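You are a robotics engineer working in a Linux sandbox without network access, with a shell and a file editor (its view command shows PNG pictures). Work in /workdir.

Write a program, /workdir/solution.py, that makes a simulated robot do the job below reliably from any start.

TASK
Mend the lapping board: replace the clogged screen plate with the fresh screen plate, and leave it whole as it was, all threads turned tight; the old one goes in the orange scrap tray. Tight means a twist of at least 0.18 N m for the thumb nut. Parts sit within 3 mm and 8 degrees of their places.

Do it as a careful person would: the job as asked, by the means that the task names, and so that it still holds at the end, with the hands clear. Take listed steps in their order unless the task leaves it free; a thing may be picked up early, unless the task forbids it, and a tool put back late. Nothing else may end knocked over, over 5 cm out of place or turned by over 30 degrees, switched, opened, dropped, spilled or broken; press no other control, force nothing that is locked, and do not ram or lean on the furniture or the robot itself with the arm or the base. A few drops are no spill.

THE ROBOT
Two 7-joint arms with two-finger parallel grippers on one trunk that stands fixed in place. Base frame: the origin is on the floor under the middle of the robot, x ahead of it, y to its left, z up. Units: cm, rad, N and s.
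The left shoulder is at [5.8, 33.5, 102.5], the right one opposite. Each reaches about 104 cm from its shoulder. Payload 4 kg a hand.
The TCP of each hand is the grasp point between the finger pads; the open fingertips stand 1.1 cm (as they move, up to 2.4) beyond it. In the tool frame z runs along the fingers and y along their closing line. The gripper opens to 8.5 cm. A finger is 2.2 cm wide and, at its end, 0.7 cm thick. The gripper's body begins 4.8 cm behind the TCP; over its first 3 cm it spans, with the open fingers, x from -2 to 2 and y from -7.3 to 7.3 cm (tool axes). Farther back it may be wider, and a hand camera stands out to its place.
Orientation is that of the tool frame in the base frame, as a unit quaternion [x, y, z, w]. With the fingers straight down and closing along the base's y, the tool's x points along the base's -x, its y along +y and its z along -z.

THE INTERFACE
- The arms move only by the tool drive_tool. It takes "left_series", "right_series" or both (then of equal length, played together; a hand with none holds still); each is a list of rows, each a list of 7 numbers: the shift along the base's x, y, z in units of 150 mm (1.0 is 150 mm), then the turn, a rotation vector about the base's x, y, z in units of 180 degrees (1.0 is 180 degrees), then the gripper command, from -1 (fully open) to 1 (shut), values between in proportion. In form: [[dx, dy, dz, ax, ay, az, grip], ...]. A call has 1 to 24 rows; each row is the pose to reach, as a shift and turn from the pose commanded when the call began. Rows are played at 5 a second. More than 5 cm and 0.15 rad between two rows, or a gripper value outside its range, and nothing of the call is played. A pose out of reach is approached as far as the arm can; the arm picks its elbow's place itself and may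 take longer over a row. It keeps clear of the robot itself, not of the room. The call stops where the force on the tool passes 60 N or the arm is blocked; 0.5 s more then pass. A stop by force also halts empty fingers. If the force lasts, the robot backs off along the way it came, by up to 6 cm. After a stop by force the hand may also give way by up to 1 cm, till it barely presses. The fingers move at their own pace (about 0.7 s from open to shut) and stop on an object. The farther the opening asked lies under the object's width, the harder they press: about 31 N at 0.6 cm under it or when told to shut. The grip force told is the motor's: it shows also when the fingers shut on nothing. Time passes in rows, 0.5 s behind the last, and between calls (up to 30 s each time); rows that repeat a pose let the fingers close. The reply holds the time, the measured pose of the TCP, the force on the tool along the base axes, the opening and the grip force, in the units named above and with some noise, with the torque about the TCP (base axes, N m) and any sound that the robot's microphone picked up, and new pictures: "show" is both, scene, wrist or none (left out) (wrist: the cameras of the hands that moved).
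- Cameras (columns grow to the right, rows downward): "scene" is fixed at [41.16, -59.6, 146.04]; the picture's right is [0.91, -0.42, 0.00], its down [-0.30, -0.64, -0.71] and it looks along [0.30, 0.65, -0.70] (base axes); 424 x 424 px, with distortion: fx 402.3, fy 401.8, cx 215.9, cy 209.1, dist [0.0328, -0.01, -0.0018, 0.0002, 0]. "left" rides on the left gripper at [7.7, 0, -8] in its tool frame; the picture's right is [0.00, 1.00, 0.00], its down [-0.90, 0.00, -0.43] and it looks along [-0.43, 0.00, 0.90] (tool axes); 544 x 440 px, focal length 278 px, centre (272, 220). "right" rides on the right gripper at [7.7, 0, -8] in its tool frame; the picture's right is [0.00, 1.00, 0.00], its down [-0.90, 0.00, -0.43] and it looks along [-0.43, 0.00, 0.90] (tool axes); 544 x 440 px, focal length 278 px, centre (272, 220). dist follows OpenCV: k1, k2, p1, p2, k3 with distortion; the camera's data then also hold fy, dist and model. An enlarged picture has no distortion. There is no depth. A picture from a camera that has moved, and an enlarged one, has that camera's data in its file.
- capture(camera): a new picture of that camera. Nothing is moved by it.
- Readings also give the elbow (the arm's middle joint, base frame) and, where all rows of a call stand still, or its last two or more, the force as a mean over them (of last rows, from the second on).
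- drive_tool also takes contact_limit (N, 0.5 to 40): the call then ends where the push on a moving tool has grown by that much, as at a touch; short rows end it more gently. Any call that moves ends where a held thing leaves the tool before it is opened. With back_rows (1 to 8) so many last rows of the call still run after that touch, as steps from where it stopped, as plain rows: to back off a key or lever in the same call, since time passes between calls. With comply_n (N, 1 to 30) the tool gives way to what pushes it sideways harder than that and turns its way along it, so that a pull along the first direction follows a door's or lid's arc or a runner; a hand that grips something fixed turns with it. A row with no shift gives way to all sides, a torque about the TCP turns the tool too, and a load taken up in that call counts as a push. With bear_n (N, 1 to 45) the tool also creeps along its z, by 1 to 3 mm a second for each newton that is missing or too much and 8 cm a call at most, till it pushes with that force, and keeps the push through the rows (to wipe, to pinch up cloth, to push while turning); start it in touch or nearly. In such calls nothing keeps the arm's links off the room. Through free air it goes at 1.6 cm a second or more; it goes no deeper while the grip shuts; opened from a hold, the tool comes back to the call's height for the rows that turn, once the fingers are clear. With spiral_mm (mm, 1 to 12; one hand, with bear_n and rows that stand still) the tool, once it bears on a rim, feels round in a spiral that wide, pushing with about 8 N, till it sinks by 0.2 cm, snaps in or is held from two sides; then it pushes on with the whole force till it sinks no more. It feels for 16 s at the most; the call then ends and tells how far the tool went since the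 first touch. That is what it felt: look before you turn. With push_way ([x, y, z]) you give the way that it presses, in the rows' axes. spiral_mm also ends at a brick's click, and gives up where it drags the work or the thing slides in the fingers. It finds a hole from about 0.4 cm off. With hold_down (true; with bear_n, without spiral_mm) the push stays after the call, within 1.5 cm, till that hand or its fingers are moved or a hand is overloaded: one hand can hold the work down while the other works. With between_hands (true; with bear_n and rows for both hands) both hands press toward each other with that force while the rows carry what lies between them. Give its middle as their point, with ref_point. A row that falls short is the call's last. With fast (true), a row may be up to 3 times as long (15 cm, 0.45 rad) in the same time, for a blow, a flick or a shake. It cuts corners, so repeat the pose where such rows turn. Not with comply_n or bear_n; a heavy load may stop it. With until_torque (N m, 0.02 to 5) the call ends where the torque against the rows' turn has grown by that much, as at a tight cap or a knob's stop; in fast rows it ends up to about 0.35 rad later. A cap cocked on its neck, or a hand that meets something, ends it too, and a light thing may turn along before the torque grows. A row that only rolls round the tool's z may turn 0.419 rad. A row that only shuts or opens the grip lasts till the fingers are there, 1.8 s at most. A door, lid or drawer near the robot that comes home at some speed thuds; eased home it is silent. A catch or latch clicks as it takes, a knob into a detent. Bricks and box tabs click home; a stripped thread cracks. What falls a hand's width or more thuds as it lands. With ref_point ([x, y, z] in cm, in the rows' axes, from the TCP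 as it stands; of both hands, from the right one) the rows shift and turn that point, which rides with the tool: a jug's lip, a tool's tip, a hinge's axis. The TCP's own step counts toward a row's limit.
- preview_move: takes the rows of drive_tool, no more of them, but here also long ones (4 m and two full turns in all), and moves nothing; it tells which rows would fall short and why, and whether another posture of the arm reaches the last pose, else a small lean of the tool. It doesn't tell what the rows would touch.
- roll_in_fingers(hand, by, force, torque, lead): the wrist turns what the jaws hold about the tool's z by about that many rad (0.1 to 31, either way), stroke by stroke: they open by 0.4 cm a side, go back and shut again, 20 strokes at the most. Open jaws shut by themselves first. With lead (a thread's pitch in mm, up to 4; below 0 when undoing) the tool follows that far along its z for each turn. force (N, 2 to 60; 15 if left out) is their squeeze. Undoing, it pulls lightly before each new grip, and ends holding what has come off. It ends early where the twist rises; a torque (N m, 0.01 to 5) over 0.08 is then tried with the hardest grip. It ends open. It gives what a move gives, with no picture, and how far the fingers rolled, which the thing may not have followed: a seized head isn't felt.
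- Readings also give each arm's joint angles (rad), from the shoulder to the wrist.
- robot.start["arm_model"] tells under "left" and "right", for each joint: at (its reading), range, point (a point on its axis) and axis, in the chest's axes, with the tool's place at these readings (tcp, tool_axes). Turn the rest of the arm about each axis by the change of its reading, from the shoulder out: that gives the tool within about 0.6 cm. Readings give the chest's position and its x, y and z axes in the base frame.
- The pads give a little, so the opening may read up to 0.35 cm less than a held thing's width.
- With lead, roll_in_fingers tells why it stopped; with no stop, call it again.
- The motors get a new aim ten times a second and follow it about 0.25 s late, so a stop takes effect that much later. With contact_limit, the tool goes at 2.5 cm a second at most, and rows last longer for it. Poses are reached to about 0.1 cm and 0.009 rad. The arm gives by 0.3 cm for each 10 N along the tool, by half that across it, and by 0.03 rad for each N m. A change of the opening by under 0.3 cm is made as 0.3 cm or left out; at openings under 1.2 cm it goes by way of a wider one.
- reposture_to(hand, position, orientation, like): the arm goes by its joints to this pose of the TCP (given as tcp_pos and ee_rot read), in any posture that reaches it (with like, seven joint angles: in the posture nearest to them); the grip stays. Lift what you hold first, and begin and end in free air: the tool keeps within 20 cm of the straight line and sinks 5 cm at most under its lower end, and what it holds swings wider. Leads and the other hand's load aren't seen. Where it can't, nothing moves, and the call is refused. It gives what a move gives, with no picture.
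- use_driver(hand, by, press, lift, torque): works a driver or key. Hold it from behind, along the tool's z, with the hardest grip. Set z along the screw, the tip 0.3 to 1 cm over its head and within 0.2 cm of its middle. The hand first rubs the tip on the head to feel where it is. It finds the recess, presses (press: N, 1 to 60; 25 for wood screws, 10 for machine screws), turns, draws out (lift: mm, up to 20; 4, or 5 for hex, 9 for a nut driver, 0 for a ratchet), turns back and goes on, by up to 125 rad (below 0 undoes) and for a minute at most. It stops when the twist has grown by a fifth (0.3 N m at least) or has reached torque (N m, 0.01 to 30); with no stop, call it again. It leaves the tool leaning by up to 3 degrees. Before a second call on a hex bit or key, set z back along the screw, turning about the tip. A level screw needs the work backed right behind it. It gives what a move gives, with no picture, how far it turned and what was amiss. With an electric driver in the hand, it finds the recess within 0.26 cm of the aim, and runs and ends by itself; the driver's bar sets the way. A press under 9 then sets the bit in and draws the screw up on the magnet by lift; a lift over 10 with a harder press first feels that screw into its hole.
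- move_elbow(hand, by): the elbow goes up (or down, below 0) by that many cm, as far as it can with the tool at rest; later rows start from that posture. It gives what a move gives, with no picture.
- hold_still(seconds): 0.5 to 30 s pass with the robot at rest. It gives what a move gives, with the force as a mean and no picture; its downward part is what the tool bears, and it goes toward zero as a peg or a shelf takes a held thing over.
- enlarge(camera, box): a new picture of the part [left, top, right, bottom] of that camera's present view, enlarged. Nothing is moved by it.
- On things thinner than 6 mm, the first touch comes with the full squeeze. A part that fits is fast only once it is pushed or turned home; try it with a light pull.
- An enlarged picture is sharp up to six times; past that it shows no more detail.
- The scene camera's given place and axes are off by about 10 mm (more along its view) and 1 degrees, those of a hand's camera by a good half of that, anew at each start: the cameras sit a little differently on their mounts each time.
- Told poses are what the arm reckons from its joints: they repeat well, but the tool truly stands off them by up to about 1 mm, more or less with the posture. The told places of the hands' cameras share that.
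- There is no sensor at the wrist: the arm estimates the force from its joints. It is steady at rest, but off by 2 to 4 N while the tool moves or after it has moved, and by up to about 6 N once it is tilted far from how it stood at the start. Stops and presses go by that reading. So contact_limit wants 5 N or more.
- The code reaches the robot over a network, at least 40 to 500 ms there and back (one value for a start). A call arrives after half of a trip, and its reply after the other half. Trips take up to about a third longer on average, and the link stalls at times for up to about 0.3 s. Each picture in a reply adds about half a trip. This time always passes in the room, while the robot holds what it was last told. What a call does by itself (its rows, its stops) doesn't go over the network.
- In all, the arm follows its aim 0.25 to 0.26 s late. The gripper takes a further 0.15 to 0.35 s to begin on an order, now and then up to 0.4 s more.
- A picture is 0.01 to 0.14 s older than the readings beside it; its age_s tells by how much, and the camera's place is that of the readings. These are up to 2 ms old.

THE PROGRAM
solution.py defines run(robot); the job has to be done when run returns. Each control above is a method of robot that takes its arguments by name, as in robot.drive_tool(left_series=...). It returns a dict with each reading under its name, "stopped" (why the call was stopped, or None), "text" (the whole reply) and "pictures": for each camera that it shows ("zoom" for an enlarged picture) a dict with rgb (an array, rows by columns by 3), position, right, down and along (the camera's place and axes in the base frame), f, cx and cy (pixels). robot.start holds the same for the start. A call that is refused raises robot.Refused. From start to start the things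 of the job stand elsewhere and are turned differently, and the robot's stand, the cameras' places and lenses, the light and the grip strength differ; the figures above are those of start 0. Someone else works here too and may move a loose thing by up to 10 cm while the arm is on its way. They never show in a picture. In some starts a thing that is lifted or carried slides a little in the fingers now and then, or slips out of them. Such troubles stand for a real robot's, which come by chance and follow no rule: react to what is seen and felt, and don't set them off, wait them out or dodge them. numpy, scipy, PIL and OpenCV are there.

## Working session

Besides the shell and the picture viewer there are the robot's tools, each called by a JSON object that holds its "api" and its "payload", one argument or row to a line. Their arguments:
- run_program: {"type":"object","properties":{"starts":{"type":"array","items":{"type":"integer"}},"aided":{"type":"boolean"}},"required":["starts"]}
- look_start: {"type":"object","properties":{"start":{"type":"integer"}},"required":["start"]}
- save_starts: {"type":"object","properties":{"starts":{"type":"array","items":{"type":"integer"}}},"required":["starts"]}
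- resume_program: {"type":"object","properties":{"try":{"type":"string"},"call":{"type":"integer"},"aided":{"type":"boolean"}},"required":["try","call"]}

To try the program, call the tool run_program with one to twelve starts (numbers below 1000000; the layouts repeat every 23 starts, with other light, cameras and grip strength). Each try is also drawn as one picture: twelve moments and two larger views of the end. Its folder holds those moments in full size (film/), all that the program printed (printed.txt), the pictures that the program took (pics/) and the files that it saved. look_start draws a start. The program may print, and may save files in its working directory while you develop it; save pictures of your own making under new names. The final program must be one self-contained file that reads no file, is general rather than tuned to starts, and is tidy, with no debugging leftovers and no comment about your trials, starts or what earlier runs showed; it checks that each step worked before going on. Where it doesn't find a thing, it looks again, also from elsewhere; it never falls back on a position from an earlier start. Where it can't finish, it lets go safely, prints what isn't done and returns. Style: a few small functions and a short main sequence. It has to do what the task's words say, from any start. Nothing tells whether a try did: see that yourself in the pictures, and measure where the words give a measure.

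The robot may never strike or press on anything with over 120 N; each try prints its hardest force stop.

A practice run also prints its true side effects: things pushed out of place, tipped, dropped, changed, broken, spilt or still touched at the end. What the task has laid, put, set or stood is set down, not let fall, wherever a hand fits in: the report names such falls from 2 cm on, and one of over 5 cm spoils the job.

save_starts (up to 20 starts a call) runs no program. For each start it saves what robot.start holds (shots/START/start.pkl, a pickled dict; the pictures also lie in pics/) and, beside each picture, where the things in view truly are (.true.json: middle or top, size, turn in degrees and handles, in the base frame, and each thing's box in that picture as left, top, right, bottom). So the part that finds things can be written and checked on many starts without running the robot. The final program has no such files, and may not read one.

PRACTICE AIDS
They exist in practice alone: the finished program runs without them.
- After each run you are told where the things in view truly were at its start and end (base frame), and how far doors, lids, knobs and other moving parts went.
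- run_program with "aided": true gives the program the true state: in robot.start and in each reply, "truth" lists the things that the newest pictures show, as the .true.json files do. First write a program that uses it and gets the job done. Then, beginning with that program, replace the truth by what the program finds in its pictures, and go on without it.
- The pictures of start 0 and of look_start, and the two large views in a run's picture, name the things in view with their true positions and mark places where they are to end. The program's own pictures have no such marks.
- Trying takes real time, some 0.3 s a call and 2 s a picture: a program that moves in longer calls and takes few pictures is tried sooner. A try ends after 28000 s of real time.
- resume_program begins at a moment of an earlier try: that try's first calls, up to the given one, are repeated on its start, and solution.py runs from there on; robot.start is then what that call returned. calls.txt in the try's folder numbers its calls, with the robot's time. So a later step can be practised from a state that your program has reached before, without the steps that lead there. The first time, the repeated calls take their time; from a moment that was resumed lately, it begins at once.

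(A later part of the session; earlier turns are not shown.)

```bash
cd /workdir && cat src/d_hand.py
```

```text
# ---------------------------------------------------------------- moving

FLIP = np.diag([-1.0, 1.0, -1.0])
CAMERA = np.array([[0, 0.9027, 0.4302, -7.7], [1, 0, 0, 0], [0, 0.4302, -0.9027, 8], [0, 0, 0, 1]])
WRIST, REACH, YAW_RANGE = 30.95, 72.5, 2.5
CLEAR = STUD_TIP + 1.3
WIDE_OPEN, FINGER_ROOM = 8.5, 1.4
USUAL_POSTURE = [-0.5, 0.5, -1.0, 1.5, 0.4, 1.4, 2.5]


def finger_length(width):
    """How far the fingertips stand beyond the TCP at this opening."""
    return 2.38 - 0.023 * (width - 1.2) ** 2


class Hand:
    """An arm with its gripper and camera. In the hand's frame z points to the wrist and the camera lies toward -x."""

    def __init__(self, robot, side, sign):
        self.robot, self.side = robot, side
        self.shoulder = np.add(robot.start["chest position"], [5.8, 33.5 * sign, 0])
        self.rest, self.middle_yaw = (40, 42 * sign, 100), 2.8 * sign
        self.correction, self.calibrated = np.eye(4), False
        self.opening, self.load, self.hold, self.bias = WIDE_OPEN, None, None, None
        self.last_view = None
        self.read(robot.start)

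    def order(self, control, **arguments):
        try:
            return getattr(self.robot, control)(**arguments)
        except self.robot.Refused as refusal:
            raise Mishap(f"{control} was refused ({refusal})") from refusal

    def read(self, reply):
        self.at = pose(reply[self.side + "_tcp_pos"])
        self.at[:3, :3] = Rotation.from_quat(reply[self.side + "_ee_rot"]).as_matrix() @ FLIP
        self.width, self.joints = reply[self.side + "_gripper_width"], reply[self.side + "_joint angles"]
        wound = self.middle_yaw - np.sign(self.middle_yaw) * self.joints[6]
        self.yaw = wound + wrap(yaw_of(self.at) - wound)
        if self.load:
            self.load.at = self.at @ self.hold
            if self.width < self.load.shape.grip.width - 0.6:
                thing, self.load = self.load, None
                thing.lost = True
                raise Mishap(f"the {thing.name} has left the fingers")
        return reply

    def coordinates(self, at):
        """Place, yaw, pitch and roll, with the yaw counted so that the wrist can turn there."""
        yaw, pitch, roll = Rotation.from_matrix(at[:3, :3]).as_euler("ZYX")
        near = self.yaw if abs(wrap(yaw - self.yaw)) < 0.2 else self.middle_yaw
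        return np.r_[at[:3, 3], near + wrap(yaw - near), pitch, roll]

    def stretch(self, at):
        return norm(at[:3, 3] + WRIST * at[:3, 2] - self.shoulder)

    def strain(self, at):
        """How awkward a pose is for the arm; over 100 where it can't be taken."""
        stretch, turn = self.stretch(at), abs(wrap(yaw_of(at) - self.middle_yaw))
        return 100 * (stretch > REACH or turn > YAW_RANGE) + 0.3 * max(stretch - REACH + 3, 0) + 0.3 * turn

    def effort(self, at):
        return self.strain(at) + 0.2 * abs(self.coordinates(at)[3] - self.yaw)

    def pose_for(self, goal):
        """The easiest pose of the hand that brings its load to the goal."""
        options = [alike @ inv(self.hold) for alike in self.load.shape.alike(goal)]
        return min(options, key=lambda at: self.effort(self.raised(at)))

    def within_reach(self, at):
        arm = at[:3, 3] + WRIST * at[:3, 2] - self.shoulder
        share = np.sqrt(REACH ** 2 - arm[2] ** 2) / norm(arm[:2])
        return shifted(at, min(share - 1, 0) * arm * [1, 1, 0])

    def outward(self, at):
        """The yaw at which the camera stands on the side away from the shoulder."""
        way = self.shoulder - at[:3, 3]
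        return np.arctan2(way[1], way[0])

    def raised(self, at, floor=CLEAR):
        """The pose, lifted till fingers and load pass over everything."""
        points = [apply(at, [(-1.1, 0, -2.4), (1.1, 0, -2.4)])]
        if self.load:
            points.append(apply(at @ self.hold, self.load.shape.corners))
        return shifted(at, max(floor - np.vstack(points)[:, 2].min(), 0) * UP)

    def drive(self, steps, **limits):
        """Play shifts and turns that count from the present pose; gives why that was stopped, if it was."""
        rows = [[*map(float, np.divide(step, [15, 15, 15, PI, PI, PI])), 1 - 2 * self.opening / WIDE_OPEN] for step in steps]
        return self.read(self.order("drive_tool", **{self.side + "_series": rows}, **limits))["stopped"]

    def go(self, target):
        for _ in range(6):
            start = self.coordinates(self.at)
            change = self.coordinates(target) - start
            count = int(max(norm(change[:3]) / 4, norm(change[3:]) / 0.12)) + 1
            path = [pose(c[:3], *c[3:]) for c in start + np.outer(np.arange(1, min(count, 22) + 1) / count, change)]
            steps = [np.r_[p[:3, 3] - start[:3], rotvec(p @ inv(self.at))] for p in path]
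            if self.drive(steps + 2 * steps[-1:]):
                raise Mishap(f"the {self.side} arm was stopped on its way")
            if count <= 22 and norm((target - self.at)[:3, 3]) < 1 and angle_between(target, self.at) < 0.3:
                return
        raise Mishap(f"the {self.side} arm falls short")

    def unfold(self):
        """With its shoulder turned over, the arm can't reach across; bring it into the usual posture."""
        if self.joints[1] < 0:
            place = [*map(float, self.at[:2, 3]), 108.0]
            self.read(self.order("reposture_to", hand=self.side, position=place, orientation=[0, 1, 0, 0], like=USUAL_POSTURE))

    def align(self, target):
        for _ in range(3):
            if apart(self.at, target) > 0.035 or angle_between(target, self.at) > 0.005:
                self.go(target)

    def travel(self, target):
        if self.raised(self.at)[2, 3] > self.at[2, 3] + 0.3:
            self.go(self.raised(self.at))
        self.go(self.raised(target))

    def push(self, by, force):
        """A slow straight move that ends at a touch; gives whether it went all the way."""
        count = min(int(norm(by) / 0.4) + 1, 24)
        return not self.drive([np.r_[by, 0, 0, 0] * (k + 1) / count for k in range(count)], contact_limit=force)

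    def feel_to(self, z, force, beyond=0.0):
        """Go up or down to this height, trying on after a touch while that gains way; gives how far above it ends."""
        for _ in range(4):
            before = self.at[2, 3]
            arrived = self.push((z - beyond - before) * UP, force)
            if arrived or abs(self.at[2, 3] - before) < 0.3 or abs(self.at[2, 3] - z) < 0.2:
                break
        return self.at[2, 3] - z

    def lower(self, target, slack, feelers):
        """Lower the load till it stands at its goal; where it catches on the way, feel around for a way on."""
        hover, tries, caught = self.raised(target)[2, 3] - target[2, 3], list(feelers), 0.0
        while tries:
            aside = tries.pop(0)
            above = shifted(target, aside + hover * UP)
            self.go(above)
            self.align(above)
            gap = self.feel_to(target[2, 3], 5, beyond=0.9)
            if gap < -0.6:
                raise Mishap(f"the {self.load.name} found nothing to stand on")
            if gap < slack:
                return
            if gap < caught - 0.8:
                tries = list(aside + 0.7 * feelers[1:7])
            hover, caught = gap + 0.3, gap
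        raise Mishap(f"the {self.load.name} stopped short of its place")

    def set_fingers(self, opening):
        self.opening = opening
        self.drive([np.zeros(6)])

    def stroke(self, angle, rise, opening, **limits):
        """Set the fingers, then roll the wrist."""
        self.opening, count = opening, int(abs(angle) / 0.4) + 1
        return self.drive([np.array([0, 0, rise, 0, 0, angle]) * k / count for k in range(count + 1)], **limits)

    def screw(self, angle, twist):
        """Turn what lies between the fingers down its thread; gives whether the twist (N m) was reached."""
        reply = self.order("roll_in_fingers", hand=self.side, by=angle, force=30, torque=twist, lead=10 * THREAD_PITCH)
        self.read(reply)
        self.opening = self.width
        return "torque" in (reply["stopped"] or "")

    def straddle(self, target, thing):
        """Bring the open fingers down around the thing."""
        self.travel(target)
        self.align(self.raised(target))
        if self.feel_to(target[2, 3], 7) > 0.25:
            raise Mishap(f"the fingers met something above the {thing.name}")

    def check_width(self, thing):
        if abs(self.width - thing.shape.grip.width) > 0.4:
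            raise Mishap(f"the fingers have not got the {thing.name}")

    def take(self, thing, hold):
        """Note the thing as held, and how it looks while its place is still known; gives whether it looks right."""
        self.check_width(thing)
        self.load, self.hold, thing.at, thing.seated = thing, hold, self.at @ hold, False
        seen = self.sight(thing, (0.8, 0.1, 0.5, 0, 0.1, 0.02))
        right = seen is not None and self.last_view.gap(thing.shape.edges, thing.at, seen) < 0.45
        self.bias = inv(seen) @ thing.at if right else np.eye(4)
        return right

    def let_go(self):
        self.load = None
        self.set_fingers(min(self.width + FINGER_ROOM, WIDE_OPEN))

    def retire(self):
        if norm(self.at[:3, 3] - self.rest) > 3:
            self.travel(shifted(self.at, max(90 - self.at[2, 3], 0) * UP - 0.15 * (self.at[:3, 3] - self.shoulder) * [1, 1, 0]))
            self.go(pose(self.rest, self.middle_yaw))

    def boxes(self, thing):
        """What of the hand and its load may hide that thing from the camera."""
        half, tip = self.width / 2, -finger_length(self.width)
        own = [((-2, -7.3, 4.8), (2, 7.3, 15)), ((-1.2, half, tip), (1.2, half + 1.3, 2)), ((-1.2, -half - 1.3, tip), (1.2, -half, 2)),
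               ((-1.8, half, 1), (1.8, 7.5, 9)), ((-1.8, -7.5, 1), (1.8, -half, 9))]
        boxes = [(self.at, np.array(low), np.array(high)) for low, high in own]
        if self.load and self.load is not thing:
            boxes.append((self.load.at, self.load.shape.low - 0.3, self.load.shape.high + 0.3))
        return boxes

    def view(self, thing=None, margin=0.0):
        """A new picture: the whole view, or the part around a thing."""
        if thing is None:
            picture = self.order("capture", camera=self.side)["pictures"][self.side]
        else:
            local = np.vstack([thing.shape.edges[:, :3] + margin * np.array([x, y, 0]) for x in (-1, 1) for y in (-1, 1)])
            points = apply(inv(self.at @ CAMERA @ self.correction) @ thing.at, local)
            pixels = (272, 220) + 278 * points[:, :2] / points[:, 2:].clip(1)
            low, high = pixels.min(0).clip(0, (544, 440)), pixels.max(0).clip(0, (544, 440))
            size = np.clip(np.max((high - low) / (544, 440)), 1 / 6, 1) * np.array([544, 440])
            corner = ((low + high - size) / 2).clip(0, (544, 440) - size)
            box = [float(v) for v in np.floor(np.r_[corner, corner + size])]
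            picture = self.order("enlarge", camera=self.side, box=box)["pictures"]["zoom"]
        self.last_view = View(picture, self.at @ CAMERA, self.correction, self.boxes(thing))
        return self.last_view

    def sight(self, thing, span, least=0.45):
        """The thing's pose from a new picture, if it is seen near where it should be."""
        span = np.multiply(span, (1, 1, 1, 1, 1, thing.shape.turns != ROUND))
        at, score = fit(self.view(thing, span[0] + 0.4), thing.shape.edges, thing.at, span)
        return at if score >= least else None

    def study_load(self):
        """See whether the load has slid in the fingers."""
        thing = self.load
        for span in ((0.8, 0.1, 0.5, 0, 0.15, 0.02), (2.0, 0.1, 1.2, 0, 0.5, 0.02)):
            seen = self.sight(thing, span)
            if seen is not None:
                if self.last_view.gap(thing.shape.edges, thing.at, seen @ self.bias) > 0.1:
                    thing.at = seen @ self.bias
                    self.hold = inv(self.at) @ thing.at
                return
```

```bash
cd /workdir && cat src/e_job.py
```

```text
# ---------------------------------------------------------------- the workplace

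LEANS = (0, 0.2, 0.35, 0.5, 0.6, -0.2, -0.35)
STROKE, TWISTS = 5.4, (0.3, 0.25, 0.21)
FEELERS = np.array([(0, 0, 0)] + [(radius * np.cos(k * PI / 6), radius * np.sin(k * PI / 6), 0) for radius, turns in
                                  ((0.16, (0, 6, 2, 8, 4, 10)), (0.3, (1, 7, 3, 9, 5, 11, 0, 6, 2, 8, 4, 10))) for k in turns])
FENCE_TIPS = pose((0, 1.6, -1.9), roll=0.245) @ pose((0, -1.6, 1.9))       # off its studs, it tips onto its pads
ATTEMPTS = 8


def seat(z, x=0.0, yaw=0.0):
    return pose((x, 0, z - BASE_TOP), yaw)


def upright(thing):
    """The thing's pose as it will be once the fingers have shut on it, which takes out its roll."""
    y = thing.shape.grip.y
    return pose(apply(thing.at, (0, y, 0)), yaw_of(thing.at), -np.arcsin(thing.at[2, 0])) @ pose((0, -y, 0))


def grasp_on(thing, yaw=0.0, lean=0.0, shift=0.0):
    """The pose of the hand in the frame of the thing."""
    grip, corner = thing.shape.grip, 1.1 * abs(np.sin(lean))
    depth = min(grip.depth, min(grip.deepest, apply(thing.at, (0, grip.y, 0))[2] - TABLE - 0.12) - corner)
    return pose((0, grip.y, 0), yaw) @ pose((shift - grip.shift, 0, -depth), pitch=lean) @ pose(finger_length(grip.width) * UP)


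def finger_points(grip):
    """Points on the outside of the opened fingers and their knuckles, in the hand's frame."""
    inner, tip = (grip.width + FINGER_ROOM) / 2, -finger_length(grip.width)
    spots = [(inner, tip), (inner + 0.8, tip), (inner + 1.4, tip + 1.5), (inner + 2.2, 2), (7.3, 4.6)]
    return np.array([(x, side * y, z) for x in (-1.1, 0, 1.1) for side in (-1, 1) for y, z in spots])


class Bench:
    """Where the things are, and the ways to find and to move them."""

    def __init__(self, robot):
        self.hands = [Hand(robot, "left", 1), Hand(robot, "right", -1)]
        self.hand = self.hands[0]
        self.board, self.tray = Thing("lapping board", BOARD), Thing("scrap tray", TRAY)
        self.fresh = Thing("fresh screen plate", FRESH_PLATE, seat(77.0))
        self.old = Thing("clogged screen plate", OLD_PLATE, seat(77.0), True)
        self.fence = Thing("guide fence", FENCE, seat(79.0), True)
        self.studs, self.clamps, self.collars, self.nuts = (
            [Thing(name, shape, seat(z, x, PI / 2), True) for x in (-STUD_X, STUD_X)]
            for name, shape, z in (("stud", STUD, STUD_TIP), ("screen clamp", CLAMP, 78.2),
                                   ("nylon collar", COLLAR, 79.8), ("thumb nut", NUT, 81.3)))
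        self.stack = [self.fresh, *self.clamps, self.fence, self.collars[0], self.nuts[0], self.collars[1], self.nuts[1]]
        self.things = [self.board, self.tray, self.old, *self.studs, *self.stack]
        self.table, self.kept_free, self.retries = None, [], 0

    def persist(self, failure, step, *arguments):
        """Do a step; after a mishap, find again what has got lost and try anew."""
        for self.retries in range(ATTEMPTS):
            try:
                if self.hand.opening == 0 and not self.hand.load:
                    self.hand.let_go()
                for thing in self.things:
                    if thing.lost:
                        self.look_for(thing)
                return step(*arguments)
            except Mishap as mishap:
                print(f"Trying again: {mishap}.")
        raise Trouble(failure)

    def hand_for(self, at):
        """The hand that is at work with a load, or else the nearer one."""
        return min(self.hands, key=lambda hand: (not hand.load, not hand.calibrated, hand.stretch(at)))

    def use(self, hand):
        for other in self.hands:
            if other is not hand:
                other.retire()
        self.hand = hand
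        return hand

    def follow_board(self):
        for thing in self.things:
            if thing.seated:
                thing.at = self.board.at @ thing.seat

    # ------------------------------------------------------------ finding

    def survey(self):
        """Find board, tray and fresh plate; gives the pictures with the hands that took them."""
        left, right = self.hands
        heights, shots = {self.board: BASE_TOP, self.tray: TRAY_RIM, self.fresh: REST_TOP + 0.8}, []
        for places in ([(right, 63, -22), (left, 63, 34), (right, 55, -14), (left, 55, 16)],
                       [(left, 68, 20), (right, 68, -30), (left, 60, 50), (right, 66, -6)]):
            for hand, x, y in places:
                hand.travel(hand.within_reach(pose((x, y, 106), PI, 0.2)))
                shots.append((hand, hand.view()))
            for thing, z in heights.items():
                matches = ranked(match for _, view in shots for match in search(view, thing.shape, z))
                thing.at = matches[0] if matches else None
            unseen = [thing.name for thing in heights if thing.at is None]
            if not unseen:
                self.follow_board()
                return shots
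        raise Trouble(f"the {unseen[0]} was not found")

    def prepare(self):
        """Survey the table, set the hand cameras right on a nut and map where the table is bare."""
        for hand in self.hands:
            with suppress(Mishap):
                hand.unfold()
        shots = self.persist("the table could not be looked over", self.survey)
        for hand in reversed(self.hands):
            nut = min(self.nuts, key=lambda nut: hand.stretch(nut.at))
            if hand.stretch(nut.at) < REACH + 7:
                self.persist(f"the {hand.side} camera could not be set right", self.calibrate, hand, nut)
        for hand, view in shots:
            view.camera = view.told @ hand.correction
        self.table = np.any([bare_table(view) for _, view in shots], axis=0)

    def calibrate(self, hand, nut):
        """Look at the nut from several sides, and find the camera mount that makes all sights agree."""
        def misfit(x):
            gaps = [apply(inv(told @ twist(x[:6])), (*x[6:], height)) for told, _ in sights]
            gaps = [np.r_[(p[:2] - q[:2] * p[2] / q[2]) / 0.02, (p[2] - q[2]) / 0.2] for p, (_, q) in zip(gaps, sights)]
            return np.r_[np.ravel(gaps), x[:3] / 0.6, x[3:6] / 0.012]

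        self.use(hand)
        self.follow_board()
        sights, height, expected = [], nut.at[2, 3], nut.at
        for turn, offset in ((0, (7.7, 0, 9)), (0, (8, 3, 13)), (-1.4, (2, 0, 5)), (0, (2, 0, 4.5)), (1.4, (2, 0, 4.5))):
            hand.travel(hand.within_reach(pose(nut.at[:3, 3], hand.outward(nut.at) + turn) @ pose(offset)))
            view = hand.view(nut, 2.4)
            at, score = fit(view, NUT.edges, nut.at, (2.2, 2.2, 1.2, 0, 0, 0))
            if score > 0.4:
                sights.append((view.told, apply(inv(view.camera), at[:3, 3])))
                solved = least_squares(misfit, np.r_[np.zeros(6), at[:2, 3]])
                hand.correction, nut.at = twist(solved.x[:6]), pose((*solved.x[6:], height))
        hand.calibrated = len(sights) == 5 and np.std(solved.fun[:-6]) < 1.5
        if not hand.calibrated:
            hand.correction, self.board.lost = np.eye(4), True
            raise Mishap("the sights of the nut do not agree")
        self.board.at = shifted(self.board.at, nut.at[:3, 3] - expected[:3, 3])
        self.follow_board()

    def approach(self, hand, thing, like=None, aside=0.0):
        """Bring the camera over the thing, with the hand turned like the given pose.

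        Over the board and the tray the hand stands crosswise, so that a long load hides little of them.
        """
        offset = pose((1, aside, 13) if thing.shape.long else (7, aside, 6.5))
        if thing.shape in (BOARD, TRAY):
            offset, lean = pose((5, aside, 15)), hand.coordinates(hand.at)[4]
            likes = [pose(thing.at[:3, 3], yaw_of(thing.at) + turn, lean) for turn in (-PI / 2, PI / 2)]
            like = min(likes, key=lambda like: hand.effort(like @ offset))
        elif like is None:
            like = pose(yaw=hand.outward(thing.at), pitch=np.clip((hand.stretch(thing.at) - REACH) / 25, 0, 0.6))
        hand.travel(hand.within_reach(shifted(like, (thing.at - like)[:3, 3]) @ offset))

    def find(self, hand, thing, like=None):
        """Measure the thing from close by; each new attempt looks from another place."""
        self.approach(hand, thing, like, (0, 2, -2)[self.retries % 3])
        if thing.seated:
            self.see(hand, self.board)
        self.see(hand, thing)

    def see(self, hand, thing):
        shape = thing.shape
        span = (0.6 if thing.seated else 1.2,) * 2 + (0.7 * (shape is NUT and thing.seated), 0, 0)
        at = hand.sight(thing, span + (0.08 if shape.long else 0.25,))
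        if at is None:
            (self.board if shape is STUD else thing).lost = True
            raise Mishap(f"the {thing.name} was not where it was expected")
        thing.at = at
        if thing is self.board:
            self.follow_board()

    def guesses(self, view, thing, middle, radius):
        """Poses around that point at which the picture may show the thing, rather than another part."""
        shape, rivals = thing.shape, []
        heights, reach = [thing.at[2, 3]], radius + shape.size[0] / 2 + 0.5
        if shape.grip:
            heights = [TABLE + shape.size[2] + 0.5, BASE_TOP + thing.seat[2, 3]]
            rivals = [other.at for other in (self.old, *self.stack) if other is not thing and not other.lost
                      and other.shape.long == shape.long and not (other.seated and thing.covers(other))]
        area = middle[:2, 3] - reach, middle[:2, 3] + reach
        for at in ranked(match for z in heights for match in search(view, shape, z, area)):
            pixel = view.project(at[:3, 3])
            if apart(at, middle) < radius and all(norm(view.project(rival[:3, 3]) - pixel) > 12 for rival in rivals):
                rivals.append(at)
                yield at

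    def confirm(self, hand, thing, guess):
        """The thing's pose near the guess, if two close looks from different places agree on it."""
        shape, sighting = thing.shape, Thing(thing.name, thing.shape, at=guess)
        height, tilt = 2.2 * bool(shape.grip), 0.25 * bool(shape.grip and shape.long)
        for aside, span in ((0, (1.6, 1.6, height, tilt, tilt, 0.2)), (5, (0.35, 0.35, 0, 0, 0, 0.03))):
            if sighting.at is not None:
                self.approach(hand, sighting, aside=aside)
                sighting.at = hand.sight(sighting, span)
        return sighting.at

    def look_around(self, thing, middle, radius):
        """Search for the thing from above that point; gives whether it was found."""
        hand = self.use(self.hand_for(middle))
        hand.travel(hand.within_reach(pose((middle[0, 3] - 4, middle[1, 3], 104 if thing.shape.long else 95), PI, 0.2)))
        for guess in self.guesses(hand.view(), thing, middle, radius):
            at = self.confirm(hand, thing, guess)
            if at is not None:
                thing.at, thing.lost = at, False
                if thing.shape.grip:
                    x, y, z = (at - self.board.at @ thing.seat)[:3, 3]
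                    thing.seated = np.hypot(x, y) < 0.5 and -0.5 < z < 0.35 + THREAD_LENGTH * (thing.shape is NUT)
                self.follow_board()
                return True
        return False

    def look_for(self, thing):
        """Search where the thing was, and then farther and farther around."""
        for x, y in ((0, 0), (-8, 3), (8, -3), (0, -18), (0, 18), (-14, -18), (-14, 18), (14, -18), (14, 18)):
            if self.look_around(thing, shifted(thing.at, (x, y, 0)), 18):
                return
        thing.lost = False
        raise Trouble(f"the {thing.name} is nowhere to be seen")

    def stray_part(self):
        """A part that should lie hidden under the nuts but is found on the table, if there is one."""
        for part in (self.clamps[0], self.collars[0], self.clamps[1], self.collars[1]):
            if self.look_around(part, part.at, 11) and not part.seated:
                return part
        return None

    # ------------------------------------------------------------ planning

    def crowding(self, thing, at):
        """How many points of a hand at this pose would lie in other things."""
        points, count = apply(at, finger_points(thing.shape.grip)), 0
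        for other in self.things:
            if other is not thing:
                local = apply(inv(other.at), points)
                count += np.sum(np.all(np.abs(local[:, :2]) < other.shape.high[:2] + 0.2, axis=1) & (local[:, 2] < 0))
        return count

    def plan(self, thing, goal=None):
        """The hand and the grasp that suit both the thing as it lies and its goal."""
        def hover(at):
            return shifted(at, max(CLEAR + 2.7 - at[2, 3], 0) * UP)

        options, ends = [], 24 if thing.shape.turns == ROUND else 2
        goals = [] if goal is None else thing.shape.alike(goal)
        for hand, k, lean, shift in product([hand for hand in self.hands if hand.calibrated], range(ends), LEANS, (0, 0.5, -0.5)):
            grasp = grasp_on(thing, 2 * PI * k / ends, lean, shift)
            at = upright(thing) @ grasp
            cost = hand.strain(hover(at)) + 3 * abs(lean) + (lean < 0) + 2 * abs(shift) + 0.5 * (hand is not self.hand)
            options.append((cost, hand, grasp, at))
        best = 100, None
        for cost, hand, grasp, at in sorted(options, key=lambda option: option[0]):
            if cost < best[0]:
                cost += min((hand.strain(hover(alike @ grasp)) for alike in goals), default=0) + 2 * self.crowding(thing, at)
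                cost += sum(3 * np.exp(-4 * angle_between(at, other) ** 2) for other in thing.balked if apart(at, other) < 3)
                best = min(best, (cost, (hand, grasp)), key=lambda option: option[0])
        if best[1] is None:
            raise Trouble(f"the {thing.name} is out of reach")
        return best[1]

    def free_spot(self, hand, thing, hold):
        """A pose on the bare table, near the thing and with room for the fingers."""
        points = floor_plan(TABLE + thing.shape.size[2], PLAN_CELL)
        free = self.table.astype(np.uint8)
        taken = [other for other in self.things if other is not thing] + [spot for spot in self.kept_free if spot.name != thing.name]
        for other in taken:
            corners = (apply(other.at, other.shape.corners)[:, :2] - points[0, 0, :2]) / PLAN_CELL
            cv2.fillConvexPoly(free, cv2.convexHull(np.round(corners).astype(np.int32)), 0)
        room = cv2.distanceTransform(free, cv2.DIST_L2, 5) * PLAN_CELL
        fingers = apply(inv(hold), finger_points(thing.shape.grip))
        low, high = thing.shape.low, thing.shape.high
        needed = np.vstack([patch(low[0], high[0], low[1], high[1]), fingers[fingers[:, 2] < 1.5]])
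        best = None, np.inf
        for turn in (pose(yaw=yaw) for yaw in np.arange(0, 2 * PI, PI / 24)):
            at = turn @ inv(hold)
            twisted = abs(wrap(yaw_of(at) - hand.middle_yaw))
            stretch = norm(points + apply(at, WRIST * UP) + (CLEAR - TABLE) * UP - hand.shoulder, axis=-1)
            spare = cv2.erode(room, stamp(apply(turn, needed), PLAN_CELL).astype(bool).astype(np.uint8))
            cost = (norm(points - thing.at[:3, 3], axis=-1) + 8 * (3 - spare).clip(0) + 3 * twisted
                    + 2 * (stretch - REACH + 6).clip(0))
            cost[(spare < 0.9) | (stretch > REACH - 0.7) | (twisted > YAW_RANGE - 0.2)] = np.inf
            if cost.min() < best[1]:
                best = shifted(turn, points[np.unravel_index(cost.argmin(), cost.shape)]), cost.min()
        if best[0] is None:
            raise Trouble(f"there is no room on the table for the {thing.name}")
        return best[0]

    def keep_room_for(self, thing):
        hand, grasp = self.plan(thing)
        self.kept_free.append(Thing(thing.name, thing.shape, at=self.free_spot(hand, thing, inv(grasp))))

    # ------------------------------------------------------------ carrying

    def grasp(self, thing, goal):
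        hand, grasp = self.plan(thing, goal)
        self.use(hand).opening = thing.shape.grip.width + FINGER_ROOM
        thing.balked += (upright(thing) @ grasp,)
        self.find(hand, thing, upright(thing) @ grasp)
        target = upright(thing) @ grasp
        hand.straddle(target, thing)
        hand.set_fingers(0)
        if not hand.take(thing, shifted(inv(grasp), (inv(hand.at) @ target)[:3, 3] * (1, 0, 1))):
            hand.let_go()
            raise Mishap(f"the {thing.name} lies amiss in the fingers")

    def fetch(self, thing, goal=None):
        """Have the thing in a hand, lifted clear."""
        if thing.shape is NUT and thing.seated:
            self.unscrew(thing)
        elif self.hand.load is not thing:
            self.grasp(thing, goal)
        hand, start = self.hand, self.hand.at[2, 3]
        if hand.feel_to(hand.raised(hand.at)[2, 3], 10) < -0.3:
            hand.feel_to(start, 5, beyond=0.3)
            hand.let_go()
            raise Mishap(f"the {thing.name} would not come up")
        thing.balked = ()
        return hand

    def set_down(self, hand, goal, slack, feelers=FEELERS[:1], nudge=None):
        """Lower the load to its goal and let go once it stands there."""
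        thing = hand.load
        hand.travel(hand.pose_for(goal))
        hand.study_load()
        hand.lower(hand.pose_for(goal), slack, feelers @ goal[:3, :3].T)
        if nudge is not None:
            hand.push(nudge, 5)
        hand.let_go()
        thing.at = pose((*thing.at[:2, 3], goal[2, 3]), yaw_of(thing.at))

    def park(self, thing):
        """Lay the thing on the table."""
        hand = self.fetch(thing)
        spot = self.free_spot(hand, thing, hand.hold)
        self.kept_free.append(Thing("a spot that may be taken", thing.shape, at=spot))
        self.set_down(hand, spot, 0.5)
        self.kept_free.pop()
        if thing.shape is FENCE:
            thing.at = thing.at @ FENCE_TIPS
        self.find(hand, thing, hand.at)

    def in_tray(self, plate):
        local = apply(inv(self.tray.at) @ plate.at, plate.shape.corners)
        return np.all(np.abs(local[:, :2]) < TRAY.high[:2]) and np.all(local[:, 2] < -0.5)

    def scrap(self, plate):
        """Lay the plate in the tray if it is not there yet, and see that it is."""
        def floor():
            return self.tray.at @ pose((TRAY_FLOOR + plate.shape.size[2] - TRAY_RIM) * UP)

        if self.hand.load or not self.in_tray(plate):
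            hand = self.fetch(plate, floor())
            self.find(hand, self.tray)
            self.set_down(hand, floor(), 0.9)
        hand = self.use(self.hand_for(plate.at))
        self.find(hand, self.tray)
        self.see(hand, plate)
        if not self.in_tray(plate):
            raise Mishap(f"the {plate.name} is not in the tray")

    def bed_is_ready(self, hand, part):
        """See that the parts on which this one comes to lie are still in their places."""
        below = [other for other in self.stack if part.covers(other)]
        for other in below:
            if not any(upper.covers(other) for upper in below) and hand.sight(other, (0.4, 0.4, 0, 0, 0, 0.03)) is None:
                self.park(part)
                other.lost, other.seated = True, False
                return False
        return True

    def mount(self, part):
        """Put the part over its stud or studs; a nut is set on the tip."""
        if self.hand.load and self.retries % 3 == 2:
            self.park(part)
        hand = self.fetch(part, self.board.at @ part.seat)
        if part.shape.long:
            self.find(hand, self.board)
        else:
            stud = self.studs[int(part.seat[0, 3] > 0)]
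            self.find(hand, stud, hand.pose_for(self.board.at @ part.seat))
            self.board.at = shifted(self.board.at, (stud.at - self.board.at @ stud.seat)[:3, 3])
        if not self.bed_is_ready(hand, part):
            return
        above, slack = (THREAD_LENGTH, 0.3) if part.shape is NUT else (0.0, 0.6)
        # The rail of the fence just fits between the clamps, so they are set as far apart as their holes allow.
        outward = 0.2 * np.sign(part.seat[0, 3]) * self.board.at[:3, 0] if part.shape is CLAMP else None
        self.set_down(hand, shifted(self.board.at @ part.seat, above * UP), slack, FEELERS, outward)
        part.seated = True
        self.find(hand, part, hand.at)
        goal = self.board.at @ part.seat
        turned = part.shape.turns != ROUND and abs(wrap(yaw_of(part.at) - yaw_of(goal), PI)) > 0.04
        if apart(part.at, goal) > 0.25 or turned:
            raise Mishap(f"the {part.name} does not sit true")

    # ------------------------------------------------------------ the nuts

    def draw_near(self):
        """Draw the board a little toward the robot, by a nut, if an upright hand can't work on that nut."""
        def excess(nut):
            return self.hand_for(nut.at).stretch(shifted(self.board.at @ nut.seat, 4 * UP)) - REACH + 0.4

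        for _ in range(5):
            nut = max((nut for nut in self.nuts if nut.seated), key=excess)
            if excess(nut) < 0:
                return
            hand = self.use(self.hand_for(nut.at))
            toward = -self.board.at[:3, 1] * np.sign(self.board.at[0, 1])
            like = pose(yaw=np.arctan2(toward[1], toward[0]), pitch=0.2)
            hand.opening = NUT.grip.width + FINGER_ROOM
            self.find(hand, nut, like)
            hand.straddle(pose(nut.at[:3, 3]) @ like @ pose((finger_length(NUT.grip.width) - 1.1) * UP), nut)
            hand.set_fingers(0)
            hand.push(toward * np.clip(1.2 * excess(nut) + 0.8, 0.8, 4.5), 35)
            hand.let_go()
            self.look_for(self.board)
        raise Trouble("the board can't be brought within reach")

    def wind_up(self, nut, sense):
        """Set the open fingers around the nut, with the wrist wound back for a stroke in that sense."""
        hand = self.use(self.hand_for(nut.at))
        hand.opening = NUT.grip.width + FINGER_ROOM
        self.find(hand, nut)
        hand.straddle(pose(nut.at[:3, 3], hand.middle_yaw - sense * STROKE / 2) @ grasp_on(nut), nut)
        return hand, nut.at[2, 3] - (self.board.at @ nut.seat)[2, 3]

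    def unscrew(self, nut):
        """Undo the nut stroke by stroke, till a light pull takes it off."""
        self.draw_near()
        hand, undone = self.wind_up(nut, 1)
        seated_z, rise = hand.at[2, 3] - undone, THREAD_PITCH * STROKE / (2 * PI)
        for _ in range(12):
            hand.stroke(STROKE, rise, 0)
            hand.check_width(nut)
            undone = min(undone + rise, THREAD_LENGTH)
            if undone > THREAD_LENGTH - 0.02 and hand.push(UP, 6):
                hand.take(nut, inv(grasp_on(nut)))
                return
            hand.stroke(-STROKE, seated_z + undone - hand.at[2, 3], NUT.grip.width + FINGER_ROOM)
        raise Mishap("the thumb nut has not come off")

    def tighten(self, nut):
        """Run the nut down in long strokes, then turn it on till the twist is reached."""
        if not nut.seated:
            return
        hand, undone = self.wind_up(nut, -1)
        rise = THREAD_PITCH * STROKE / (2 * PI)
        for _ in range(min(int(undone / rise), 6)):
            if hand.stroke(-STROKE, -rise, 0, until_torque=0.5):
                break
            hand.check_width(nut)
            hand.stroke(STROKE, 0, NUT.grip.width + FINGER_ROOM)
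        hand.screw(18, TWISTS[0])
        reached = any(hand.screw(3, twist) for twist in TWISTS)
        self.find(hand, nut)
        if nut.at[2, 3] - (self.board.at @ nut.seat)[2, 3] > 0.15 or not reached:
            raise Mishap("the thumb nut is not tight on its collar")

    def finish(self):
        """Put down what is still held and take the hands away."""
        if self.hand.load:
            with suppress(Trouble):
                self.persist("", self.park, self.hand.load)
        for hand in (self.hand, *self.hands):
            with suppress(Mishap):
                if hand.load:
                    hand.feel_to(TABLE, 5)
                if hand.opening == 0:
                    hand.let_go()
                hand.retire()


# ---------------------------------------------------------------- the job

def uncover(bench, part):
    """Take off whatever lies over the place of this part, and lay it on the table."""
    for other in reversed(bench.stack):
        if other.seated and other.covers(part):
            bench.persist(f"a {other.name} could not be taken off", bench.park, other)


def put_on(bench, part):
    uncover(bench, part)
    bench.persist(f"a {part.name} is not on the board", bench.mount, part)
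    if part.shape is NUT:
        bench.persist("a thumb nut is not tight", bench.tighten, part)


def build_up(bench):
    """Put on the lowest part that is missing, till none is."""
    for _ in range(3 * len(bench.stack)):
        missing = [part for part in bench.stack if not part.seated]
        part = missing[0] if missing else bench.persist("the work could not be looked over", bench.stray_part)
        if part is None:
            return
        put_on(bench, part)
    raise Trouble("the parts do not stay on the board")


def mend(bench):
    bench.prepare()
    bench.persist("the board is out of reach", bench.draw_near)
    bench.keep_room_for(bench.fence)
    uncover(bench, bench.old)
    bench.persist("the clogged plate is not in the tray", bench.scrap, bench.old)
    build_up(bench)
    bench.persist("the clogged plate has not stayed in the tray", bench.scrap, bench.old)


def run(robot):
    bench = Bench(robot)
    try:
        mend(bench)
        print("The board is mended.")
    except Trouble as trouble:
        print(f"Not finished: {trouble}.")
    bench.finish()
```

```bash
cd /workdir && cat dev/wrap.py dev/x5.py dev/faults.py dev/ed.py dev/build.sh dev/brief.sh
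```

```text
# ================= development wrapper =================
import builtins, pickle, time, traceback, json
_log = open('log.txt', 'w')
_S = {'clock': 0, 'truth': None, 'n': 0, 'call': 0, 'fit': 0}
def print(*a): builtins.print(f"{_S['clock']:7.1f} c{_S['call']}", *a, file=_log, flush=True)
def _r(v, n=2): return np.round(np.asarray(v, float), n).tolist()
def _p(at):
    return f"{_r(at[:3,3])} {_r(np.degrees(Rotation.from_matrix(at[:3,:3]).as_euler('ZYX')),1)}"
_read = Hand.read
def read(self, reply):
    _S['clock'] = reply.get('clock', 0); _S['last'] = reply
    if reply.get('stopped'):
        print('   stop', self.side, reply[self.side + '_tcp_pos'], 'F', reply[self.side + '_wrist_force'], 'w', reply[self.side + '_gripper_width'], reply['stopped'].split(';')[0].replace('the force on the tool changed by as much as was asked', 'contact'))
    extra = [l for l in reply.get('text', '').split('\n') if l and not l.startswith(('clock', 'left_', 'right_', 'chest', 'stopped')) and 'joints allow' not in l]
    if extra and not reply.get('pictures'): print('   TEXT', extra)
    _S.setdefault('J' + self.side, []).append(reply[self.side + '_joint angles'])
    return _read(self, reply)
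Hand.read = read
def _truth(name, at):
    t = _S['truth'] or []
    t = t['things'] if isinstance(t, dict) else t
    c = [x for x in t if x['name'] == name and 'centre' in x]
    if not c: return ''
    x = min(c, key=lambda x: np.linalg.norm(np.array(x['centre'][:2]) - at[:2, 3]))
    return f"| true {x['centre']} yaw {x['yaw']} tilt {x['tilt']}"
_fit = fit
def fit(view, edges, guess, span):
    t0 = time.process_time(); at, score = _fit(view, edges, guess, span); _S['fit'] += 1
    name = next((k for k, v in globals().items() if isinstance(v, Shape) and v.edges is edges), '?')
    tn = {'NUT': 'thumb nut', 'COLLAR': 'nylon collar', 'CLAMP': 'screen clamp', 'FENCE': 'guide fence', 'BOARD': 'lapping board', 'TRAY': 'scrap tray', 'OLD_PLATE': 'clogged screen plate', 'FRESH_PLATE': 'fresh screen plate'}.get(name)
    d = inv(guess) @ at
    print(f"  fit{_S['fit']} {name} {score:.2f} {_p(at)} d={_r(d[:3,3])} {_r(np.degrees(rotvec(d)),1)}", _truth(tn, at))
    ok, jpg = cv2.imencode('.png', view.rgb)
    pickle.dump(dict(png=jpg, told=view.told, camera=view.camera, focal=view.focal, centre=view.centre, boxes=view.boxes, name=name, guess=guess, span=span, at=at, score=score, truth=_S['truth']), open(f"fit{_S['fit']:03d}.pkl", 'wb'))
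    return at, score
_search = search
def search(view, shape, z, area=WORKPLACE):
    t0 = time.process_time(); found = _search(view, shape, z, area); _S['n'] += 1
    name = next(k for k, v in globals().items() if v is shape)
    print(f"  search{_S['n']} {name} z={z:.1f}", [(round(float(s), 2), _r(at[:2, 3], 1)) for s, at in found], f"{time.process_time()-t0:.1f}s")
    ok, jpg = cv2.imencode('.png', view.rgb)
    pickle.dump(dict(png=jpg, told=view.told, camera=view.camera, focal=view.focal, centre=view.centre, boxes=view.boxes, name=name, z=z, area=area, at=found[0][1] if found else None, score=found[0][0] if found else 0, truth=_S['truth']), open(f"search{_S['n']:03d}.pkl", 'wb'))
    return found
def _trace(cls, name, after=None):
    f = getattr(cls, name)
    def g(self, *a, **k):
        print(name.upper(), [x.name if isinstance(x, Thing) else x.side if isinstance(x, Hand) else _p(x) if isinstance(x, np.ndarray) and x.shape == (4, 4) else x for x in a])
        r = f(self, *a, **k)
        if after: print('  ->', after(self, r))
        return r
    setattr(cls, name, g)
for _n in ('park', 'scrap', 'mount', 'unscrew', 'tighten', 'look_for', 'draw_near', 'stray_part'): _trace(Bench, _n)
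_trace(Bench, 'calibrate', lambda s, r: f"{_r(s.hand.correction[:3,3])} {_r(np.degrees(rotvec(s.hand.correction)))}")
_trace(Hand, 'let_go', lambda s, r: _p(s.at))
_trace(Hand, 'take', lambda s, r: f"{s.side} {_p(s.at)} w {s.width} gf {_S['last'][s.side+'_grip_force']} stretch {s.stretch(s.at):.1f}")
_study = Hand.study_load
def study_load(self):
    h = self.hold; _study(self)
    if h is not self.hold:
        d = inv(h) @ self.hold; print('SLID', self.load.name, 'hand-frame', _r((self.hold - h)[:3, 3]), _r(np.degrees(rotvec(d)), 1))
Hand.study_load = study_load
_stroke = Hand.stroke
def stroke(self, *a, **k):
    r = _stroke(self, *a, **k); L = _S['last']
    print('   stroke', _r(self.coordinates(self.at)), 'w', self.width, 'F', L[self.side + '_wrist_force'], 'T', L[self.side + '_wrist_torque'], 'j7', L[self.side + '_joint angles'][6])
    return r
Hand.stroke = stroke
_plan = Bench.plan
def plan(self, thing, goal=None):
    t0 = time.process_time(); r = _plan(self, thing, goal); print('  plan', thing.name, r[0].side, _p(r[1]), f"{time.process_time()-t0:.1f}s"); return r
Bench.plan = plan
_free_spot = Bench.free_spot
def free_spot(self, hand, thing, hold):
    r = _free_spot(self, hand, thing, hold); print('  spot', thing.name, _p(r)); return r
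Bench.free_spot = free_spot
class _Robot:
    def __init__(self, robot): self._r = robot; self.start = robot.start; self.Refused = robot.Refused
    def __getattr__(self, name):
        def f(**k):
            _S['call'] += 1
            r = getattr(self._r, name)(**k)
            if r.get('truth') and r.get('pictures'): _S['truth'] = r['truth']
            return r
        return f
_persist = Bench.persist
def persist(self, failure, step, *a):
    r = _persist(self, failure, step, *a)
    state = dict(things=[(t.at, t.seated) for t in self.things], table=self.table, kept=[(k.name, k.at) for k in self.kept_free[:1]], hand=self.hands.index(self.hand),
                 hands=[(h.correction, h.calibrated, h.opening, self.things.index(h.load) if h.load else None, (h.hold, h.bias)) for h in self.hands])
    pickle.dump(state, open(f"state{_S['call']:04d}.pkl", 'wb'))
    return r
Bench.persist = persist
def restore(bench, state):
    for t, (at, seated) in zip(bench.things, state['things']): t.at, t.seated = at, seated
    bench.table = state['table']; bench.kept_free = [Thing(n, FENCE, at=k) for n, k in state['kept']]; bench.hand = bench.hands[state['hand']]
    for h, (c, ok, opening, load, hold) in zip(bench.hands, state['hands']):
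        h.correction, h.calibrated, h.opening, h.load, (h.hold, h.bias) = c, ok, opening, None if load is None else bench.things[load], hold
_run = run
def run(robot):
    try: _run(_Robot(robot))
    except Exception:
        print(traceback.format_exc()); raise
    for side in ('left', 'right'): print('joints', side, _r(np.min(_S['J' + side], 0)), _r(np.max(_S['J' + side], 0)))
    print('END', f'cpu {time.process_time():.0f}')
DROPS = {('thumb nut', 1): (1.5, (0, 0)), ('nylon collar', 1): (3, (0, 0)), ('guide fence', 1): (3, (0, 0)),
         ('screen clamp', 1): (5, (-3, 0)), ('clogged screen plate', 1): (6, (-5, -6))}
SHIFTS = {0: (-5, 7, 0.5), 3: (4, -8, 0.4)}
SKIPS, BLIND = [2, 4, 6], [7]

# ---- injected faults (dev only). DROPS: {(name, n-th take): (rise, (dx, dy))}; SKIPS: stack indices; BLIND: stack indices
_takes = {}
_fetch0, _take0, _feel0 = Bench.fetch, Hand.take, Hand.feel_to
def take(self, thing, hold):
    r = _take0(self, thing, hold)
    n = _takes[thing.name] = _takes.get(thing.name, 0) + 1
    _S['drop'] = DROPS.get((thing.name, n))
    return r
def feel_to(self, z, force, beyond=0.0):
    if _S.get('drop') and self.load:
        (rise, side), _S['drop'] = _S['drop'], None
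        print('NOTE fault: drop', self.load.name, rise, side)
        self.push(rise * UP, 10)
        if any(side): self.go(shifted(self.at, (*side, 0)))
        self.set_fingers(self.width + 0.7); self.drive([np.zeros(6)] * 3); self.set_fingers(0)
    return _feel0(self, z, force, beyond)
Hand.take, Hand.feel_to = take, feel_to
_put_on, _bed = put_on, Bench.bed_is_ready
def put_on(bench, part):
    k = bench.stack.index(part)
    if k in SHIFTS:
        d = SHIFTS.pop(k); print('NOTE fault: belief shifted', part.name, d); part.at = shifted(part.at, (d[0], d[1], 0)) @ pose(yaw=d[2])
    if k in SKIPS:
        SKIPS.remove(k); print('NOTE fault: skipped', part.name, k); part.seated = True; bench.follow_board(); return
    _put_on(bench, part)
def bed(self, hand, part):
    k = self.stack.index(part)
    if k in BLIND:
        BLIND.remove(k); return True
    return _bed(self, hand, part)
Bench.bed_is_ready = bed
class F:
    def __init__(self,p): self.p='/workdir/'+p; self.s=open(self.p).read()
    def __enter__(self): return self
    def __exit__(self,t,*a):
        if t is None: open(self.p,'w').write(self.s)
    def __call__(self,a,b):
        assert self.s.count(a)==1,(a,self.s.count(a)); self.s=self.s.replace(a,b)
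    def between(self,a,b,new):
        i=self.s.index(a); j=self.s.index(b,i) if b else len(self.s); self.s=self.s[:i]+new+self.s[j:]
#!/bin/bash
# build.sh            -> clean solution;  build.sh dev [extra.py] -> with the logging wrapper
cd /workdir
cat src/[a-z]_*.py > clean.py
if [ "$1" = dev ]; then cat clean.py dev/wrap.py $2 > solution.py; else cp clean.py solution.py; fi
python3 -m py_compile solution.py && python3 -m pyflakes clean.py 2>/dev/null; wc -l clean.py
#!/bin/bash
# brief.sh run_dir... : only the unusual lines of a log
for d in "$@"; do echo "== $d"; grep -E "Trying|Not finished|Traceback|Error|LOOK_FOR|TEXT|SLID|END|NOTE|mended" $d/log.txt | grep -v "fingers rolled" | cut -c1-${W:-170} | sed 's/stopped in row/row/; s/ (left hand)//; s/ (right hand)//'; done
```

```bash
cd /workdir && cat dev/t_joint.py; cat dev/lib.py; cat dev/sf.py; ls runs | tail -30
```

```text
exec(open('/workdir/dev/lib.py').read())
import time
def P(at): return np.round(at[:3,3],2).tolist(), np.round(np.degrees(Rotation.from_matrix(at[:3,:3]).as_euler('ZYX')),1).tolist()
ims=[]
for a,b in ((58,59),(64,65),(18,19),(28,29),(48,49),(60,61),(62,63),(66,67)):
    v,s,d=loadfit('019_start71',a); w,_,e=loadfit('019_start71',b)
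    t0=time.time()
    at1,sc1=fit([v],s,d['guess'],d['span'])
    tilt=0.15 if s.long else 0.5
    at,sc=fit([v,w],s,at1,(0.4,0.4,1.0,tilt,tilt,0.08))
    print(a,d['name'],'old',round(d['score'],2),'single',round(sc1,2),P(at1),'joint',round(sc,2),P(at),'tilt',round(np.degrees(np.arccos(at[2,2])),1),round(time.time()-t0,1))
    if a in (58,28,62): ims+= [draw(v,s.edges,at),draw(w,s.edges,at)]
sheet(ims,3)
import glob,pickle,json
for f in sorted(glob.glob('/workdir/src/[a-c]_*.py')): exec(compile(open(f).read(),f,'exec'))
def load(fn):
    p,r,t=pickle.load(open(fn,'rb')); return p,r,t
def draw(view,edges,at,scale=1,col=(0,255,255),im=None):
    if im is None: im=cv2.resize(view.rgb,None,fx=scale,fy=scale,interpolation=cv2.INTER_CUBIC)
    px,_=view.trace(view.shown(edges,at),at)
    for u,v in px:
        if abs(u)<2000 and abs(v)<2000: cv2.circle(im,(int(((u+.5)*scale-.5)*16),int(((v+.5)*scale-.5)*16)),12,col,-1,cv2.LINE_AA,4)
    return im
def sheet(ims,cols,fn='/workdir/m.png'):
    h=max(i.shape[0] for i in ims); w=max(i.shape[1] for i in ims)
    M=np.zeros((h*((len(ims)+cols-1)//cols),w*cols,3),np.uint8)
    for k,i in enumerate(ims): M[k//cols*h:k//cols*h+i.shape[0],k%cols*w:k%cols*w+i.shape[1]]=i
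    cv2.imwrite(fn,M[...,::-1])
def things(t,name):
    t=t['things'] if isinstance(t,dict) else t
    return [x for x in t if x['name']==name]
def loadfit(run,n,kind='fit'):
    d=pickle.load(open(f'/workdir/runs/{run}/{kind}{n:03d}.pkl','rb'))
    rgb=cv2.imdecode(d['png'],1)
    v=View(dict(f=d['focal'],cx=d['centre'][0]+.5,cy=d['centre'][1]+.5,rgb=rgb),d['told'],inv(d['told'])@d['camera'],d['boxes'])
    return v,globals().get(d['name']),d
# sf.py run n n n ... : show fits (yellow: guess, cyan: result)
import sys; exec(open('/workdir/dev/lib.py').read())
ims=[]; run=None
for a in sys.argv[1:]:
    if '_' in a: run=a; continue
    v,s,d=loadfit(run,int(a.lstrip('s')),'search' if a[0]=='s' else 'fit')
    im=None
    if 'guess' in d: im=draw(v,s.edges,d['guess'],col=(255,255,0))
    im=draw(v,s.edges,d['at'],im=im) if d['at'] is not None else v.rgb.copy()
    cv2.putText(im,f"{run} {a} {d['score']:.2f}",(4,14),0,0.45,(255,0,255),1); ims.append(im)
sheet(ims,min(len(ims),3))
007_start16
007_start21
007_start4
008_start0
009_start0
010_start0
011_start0
011_start12
011_start13
011_start15
011_start19
011_start8
013_start1
014_start0
014_start1
015_start0
015_start8
016_start8
017_start71
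017_start73
017_start75
017_start79
017_start82
017_start84
017_start85
017_start86
017_start88
017_start90
018_start71
019_start71
```

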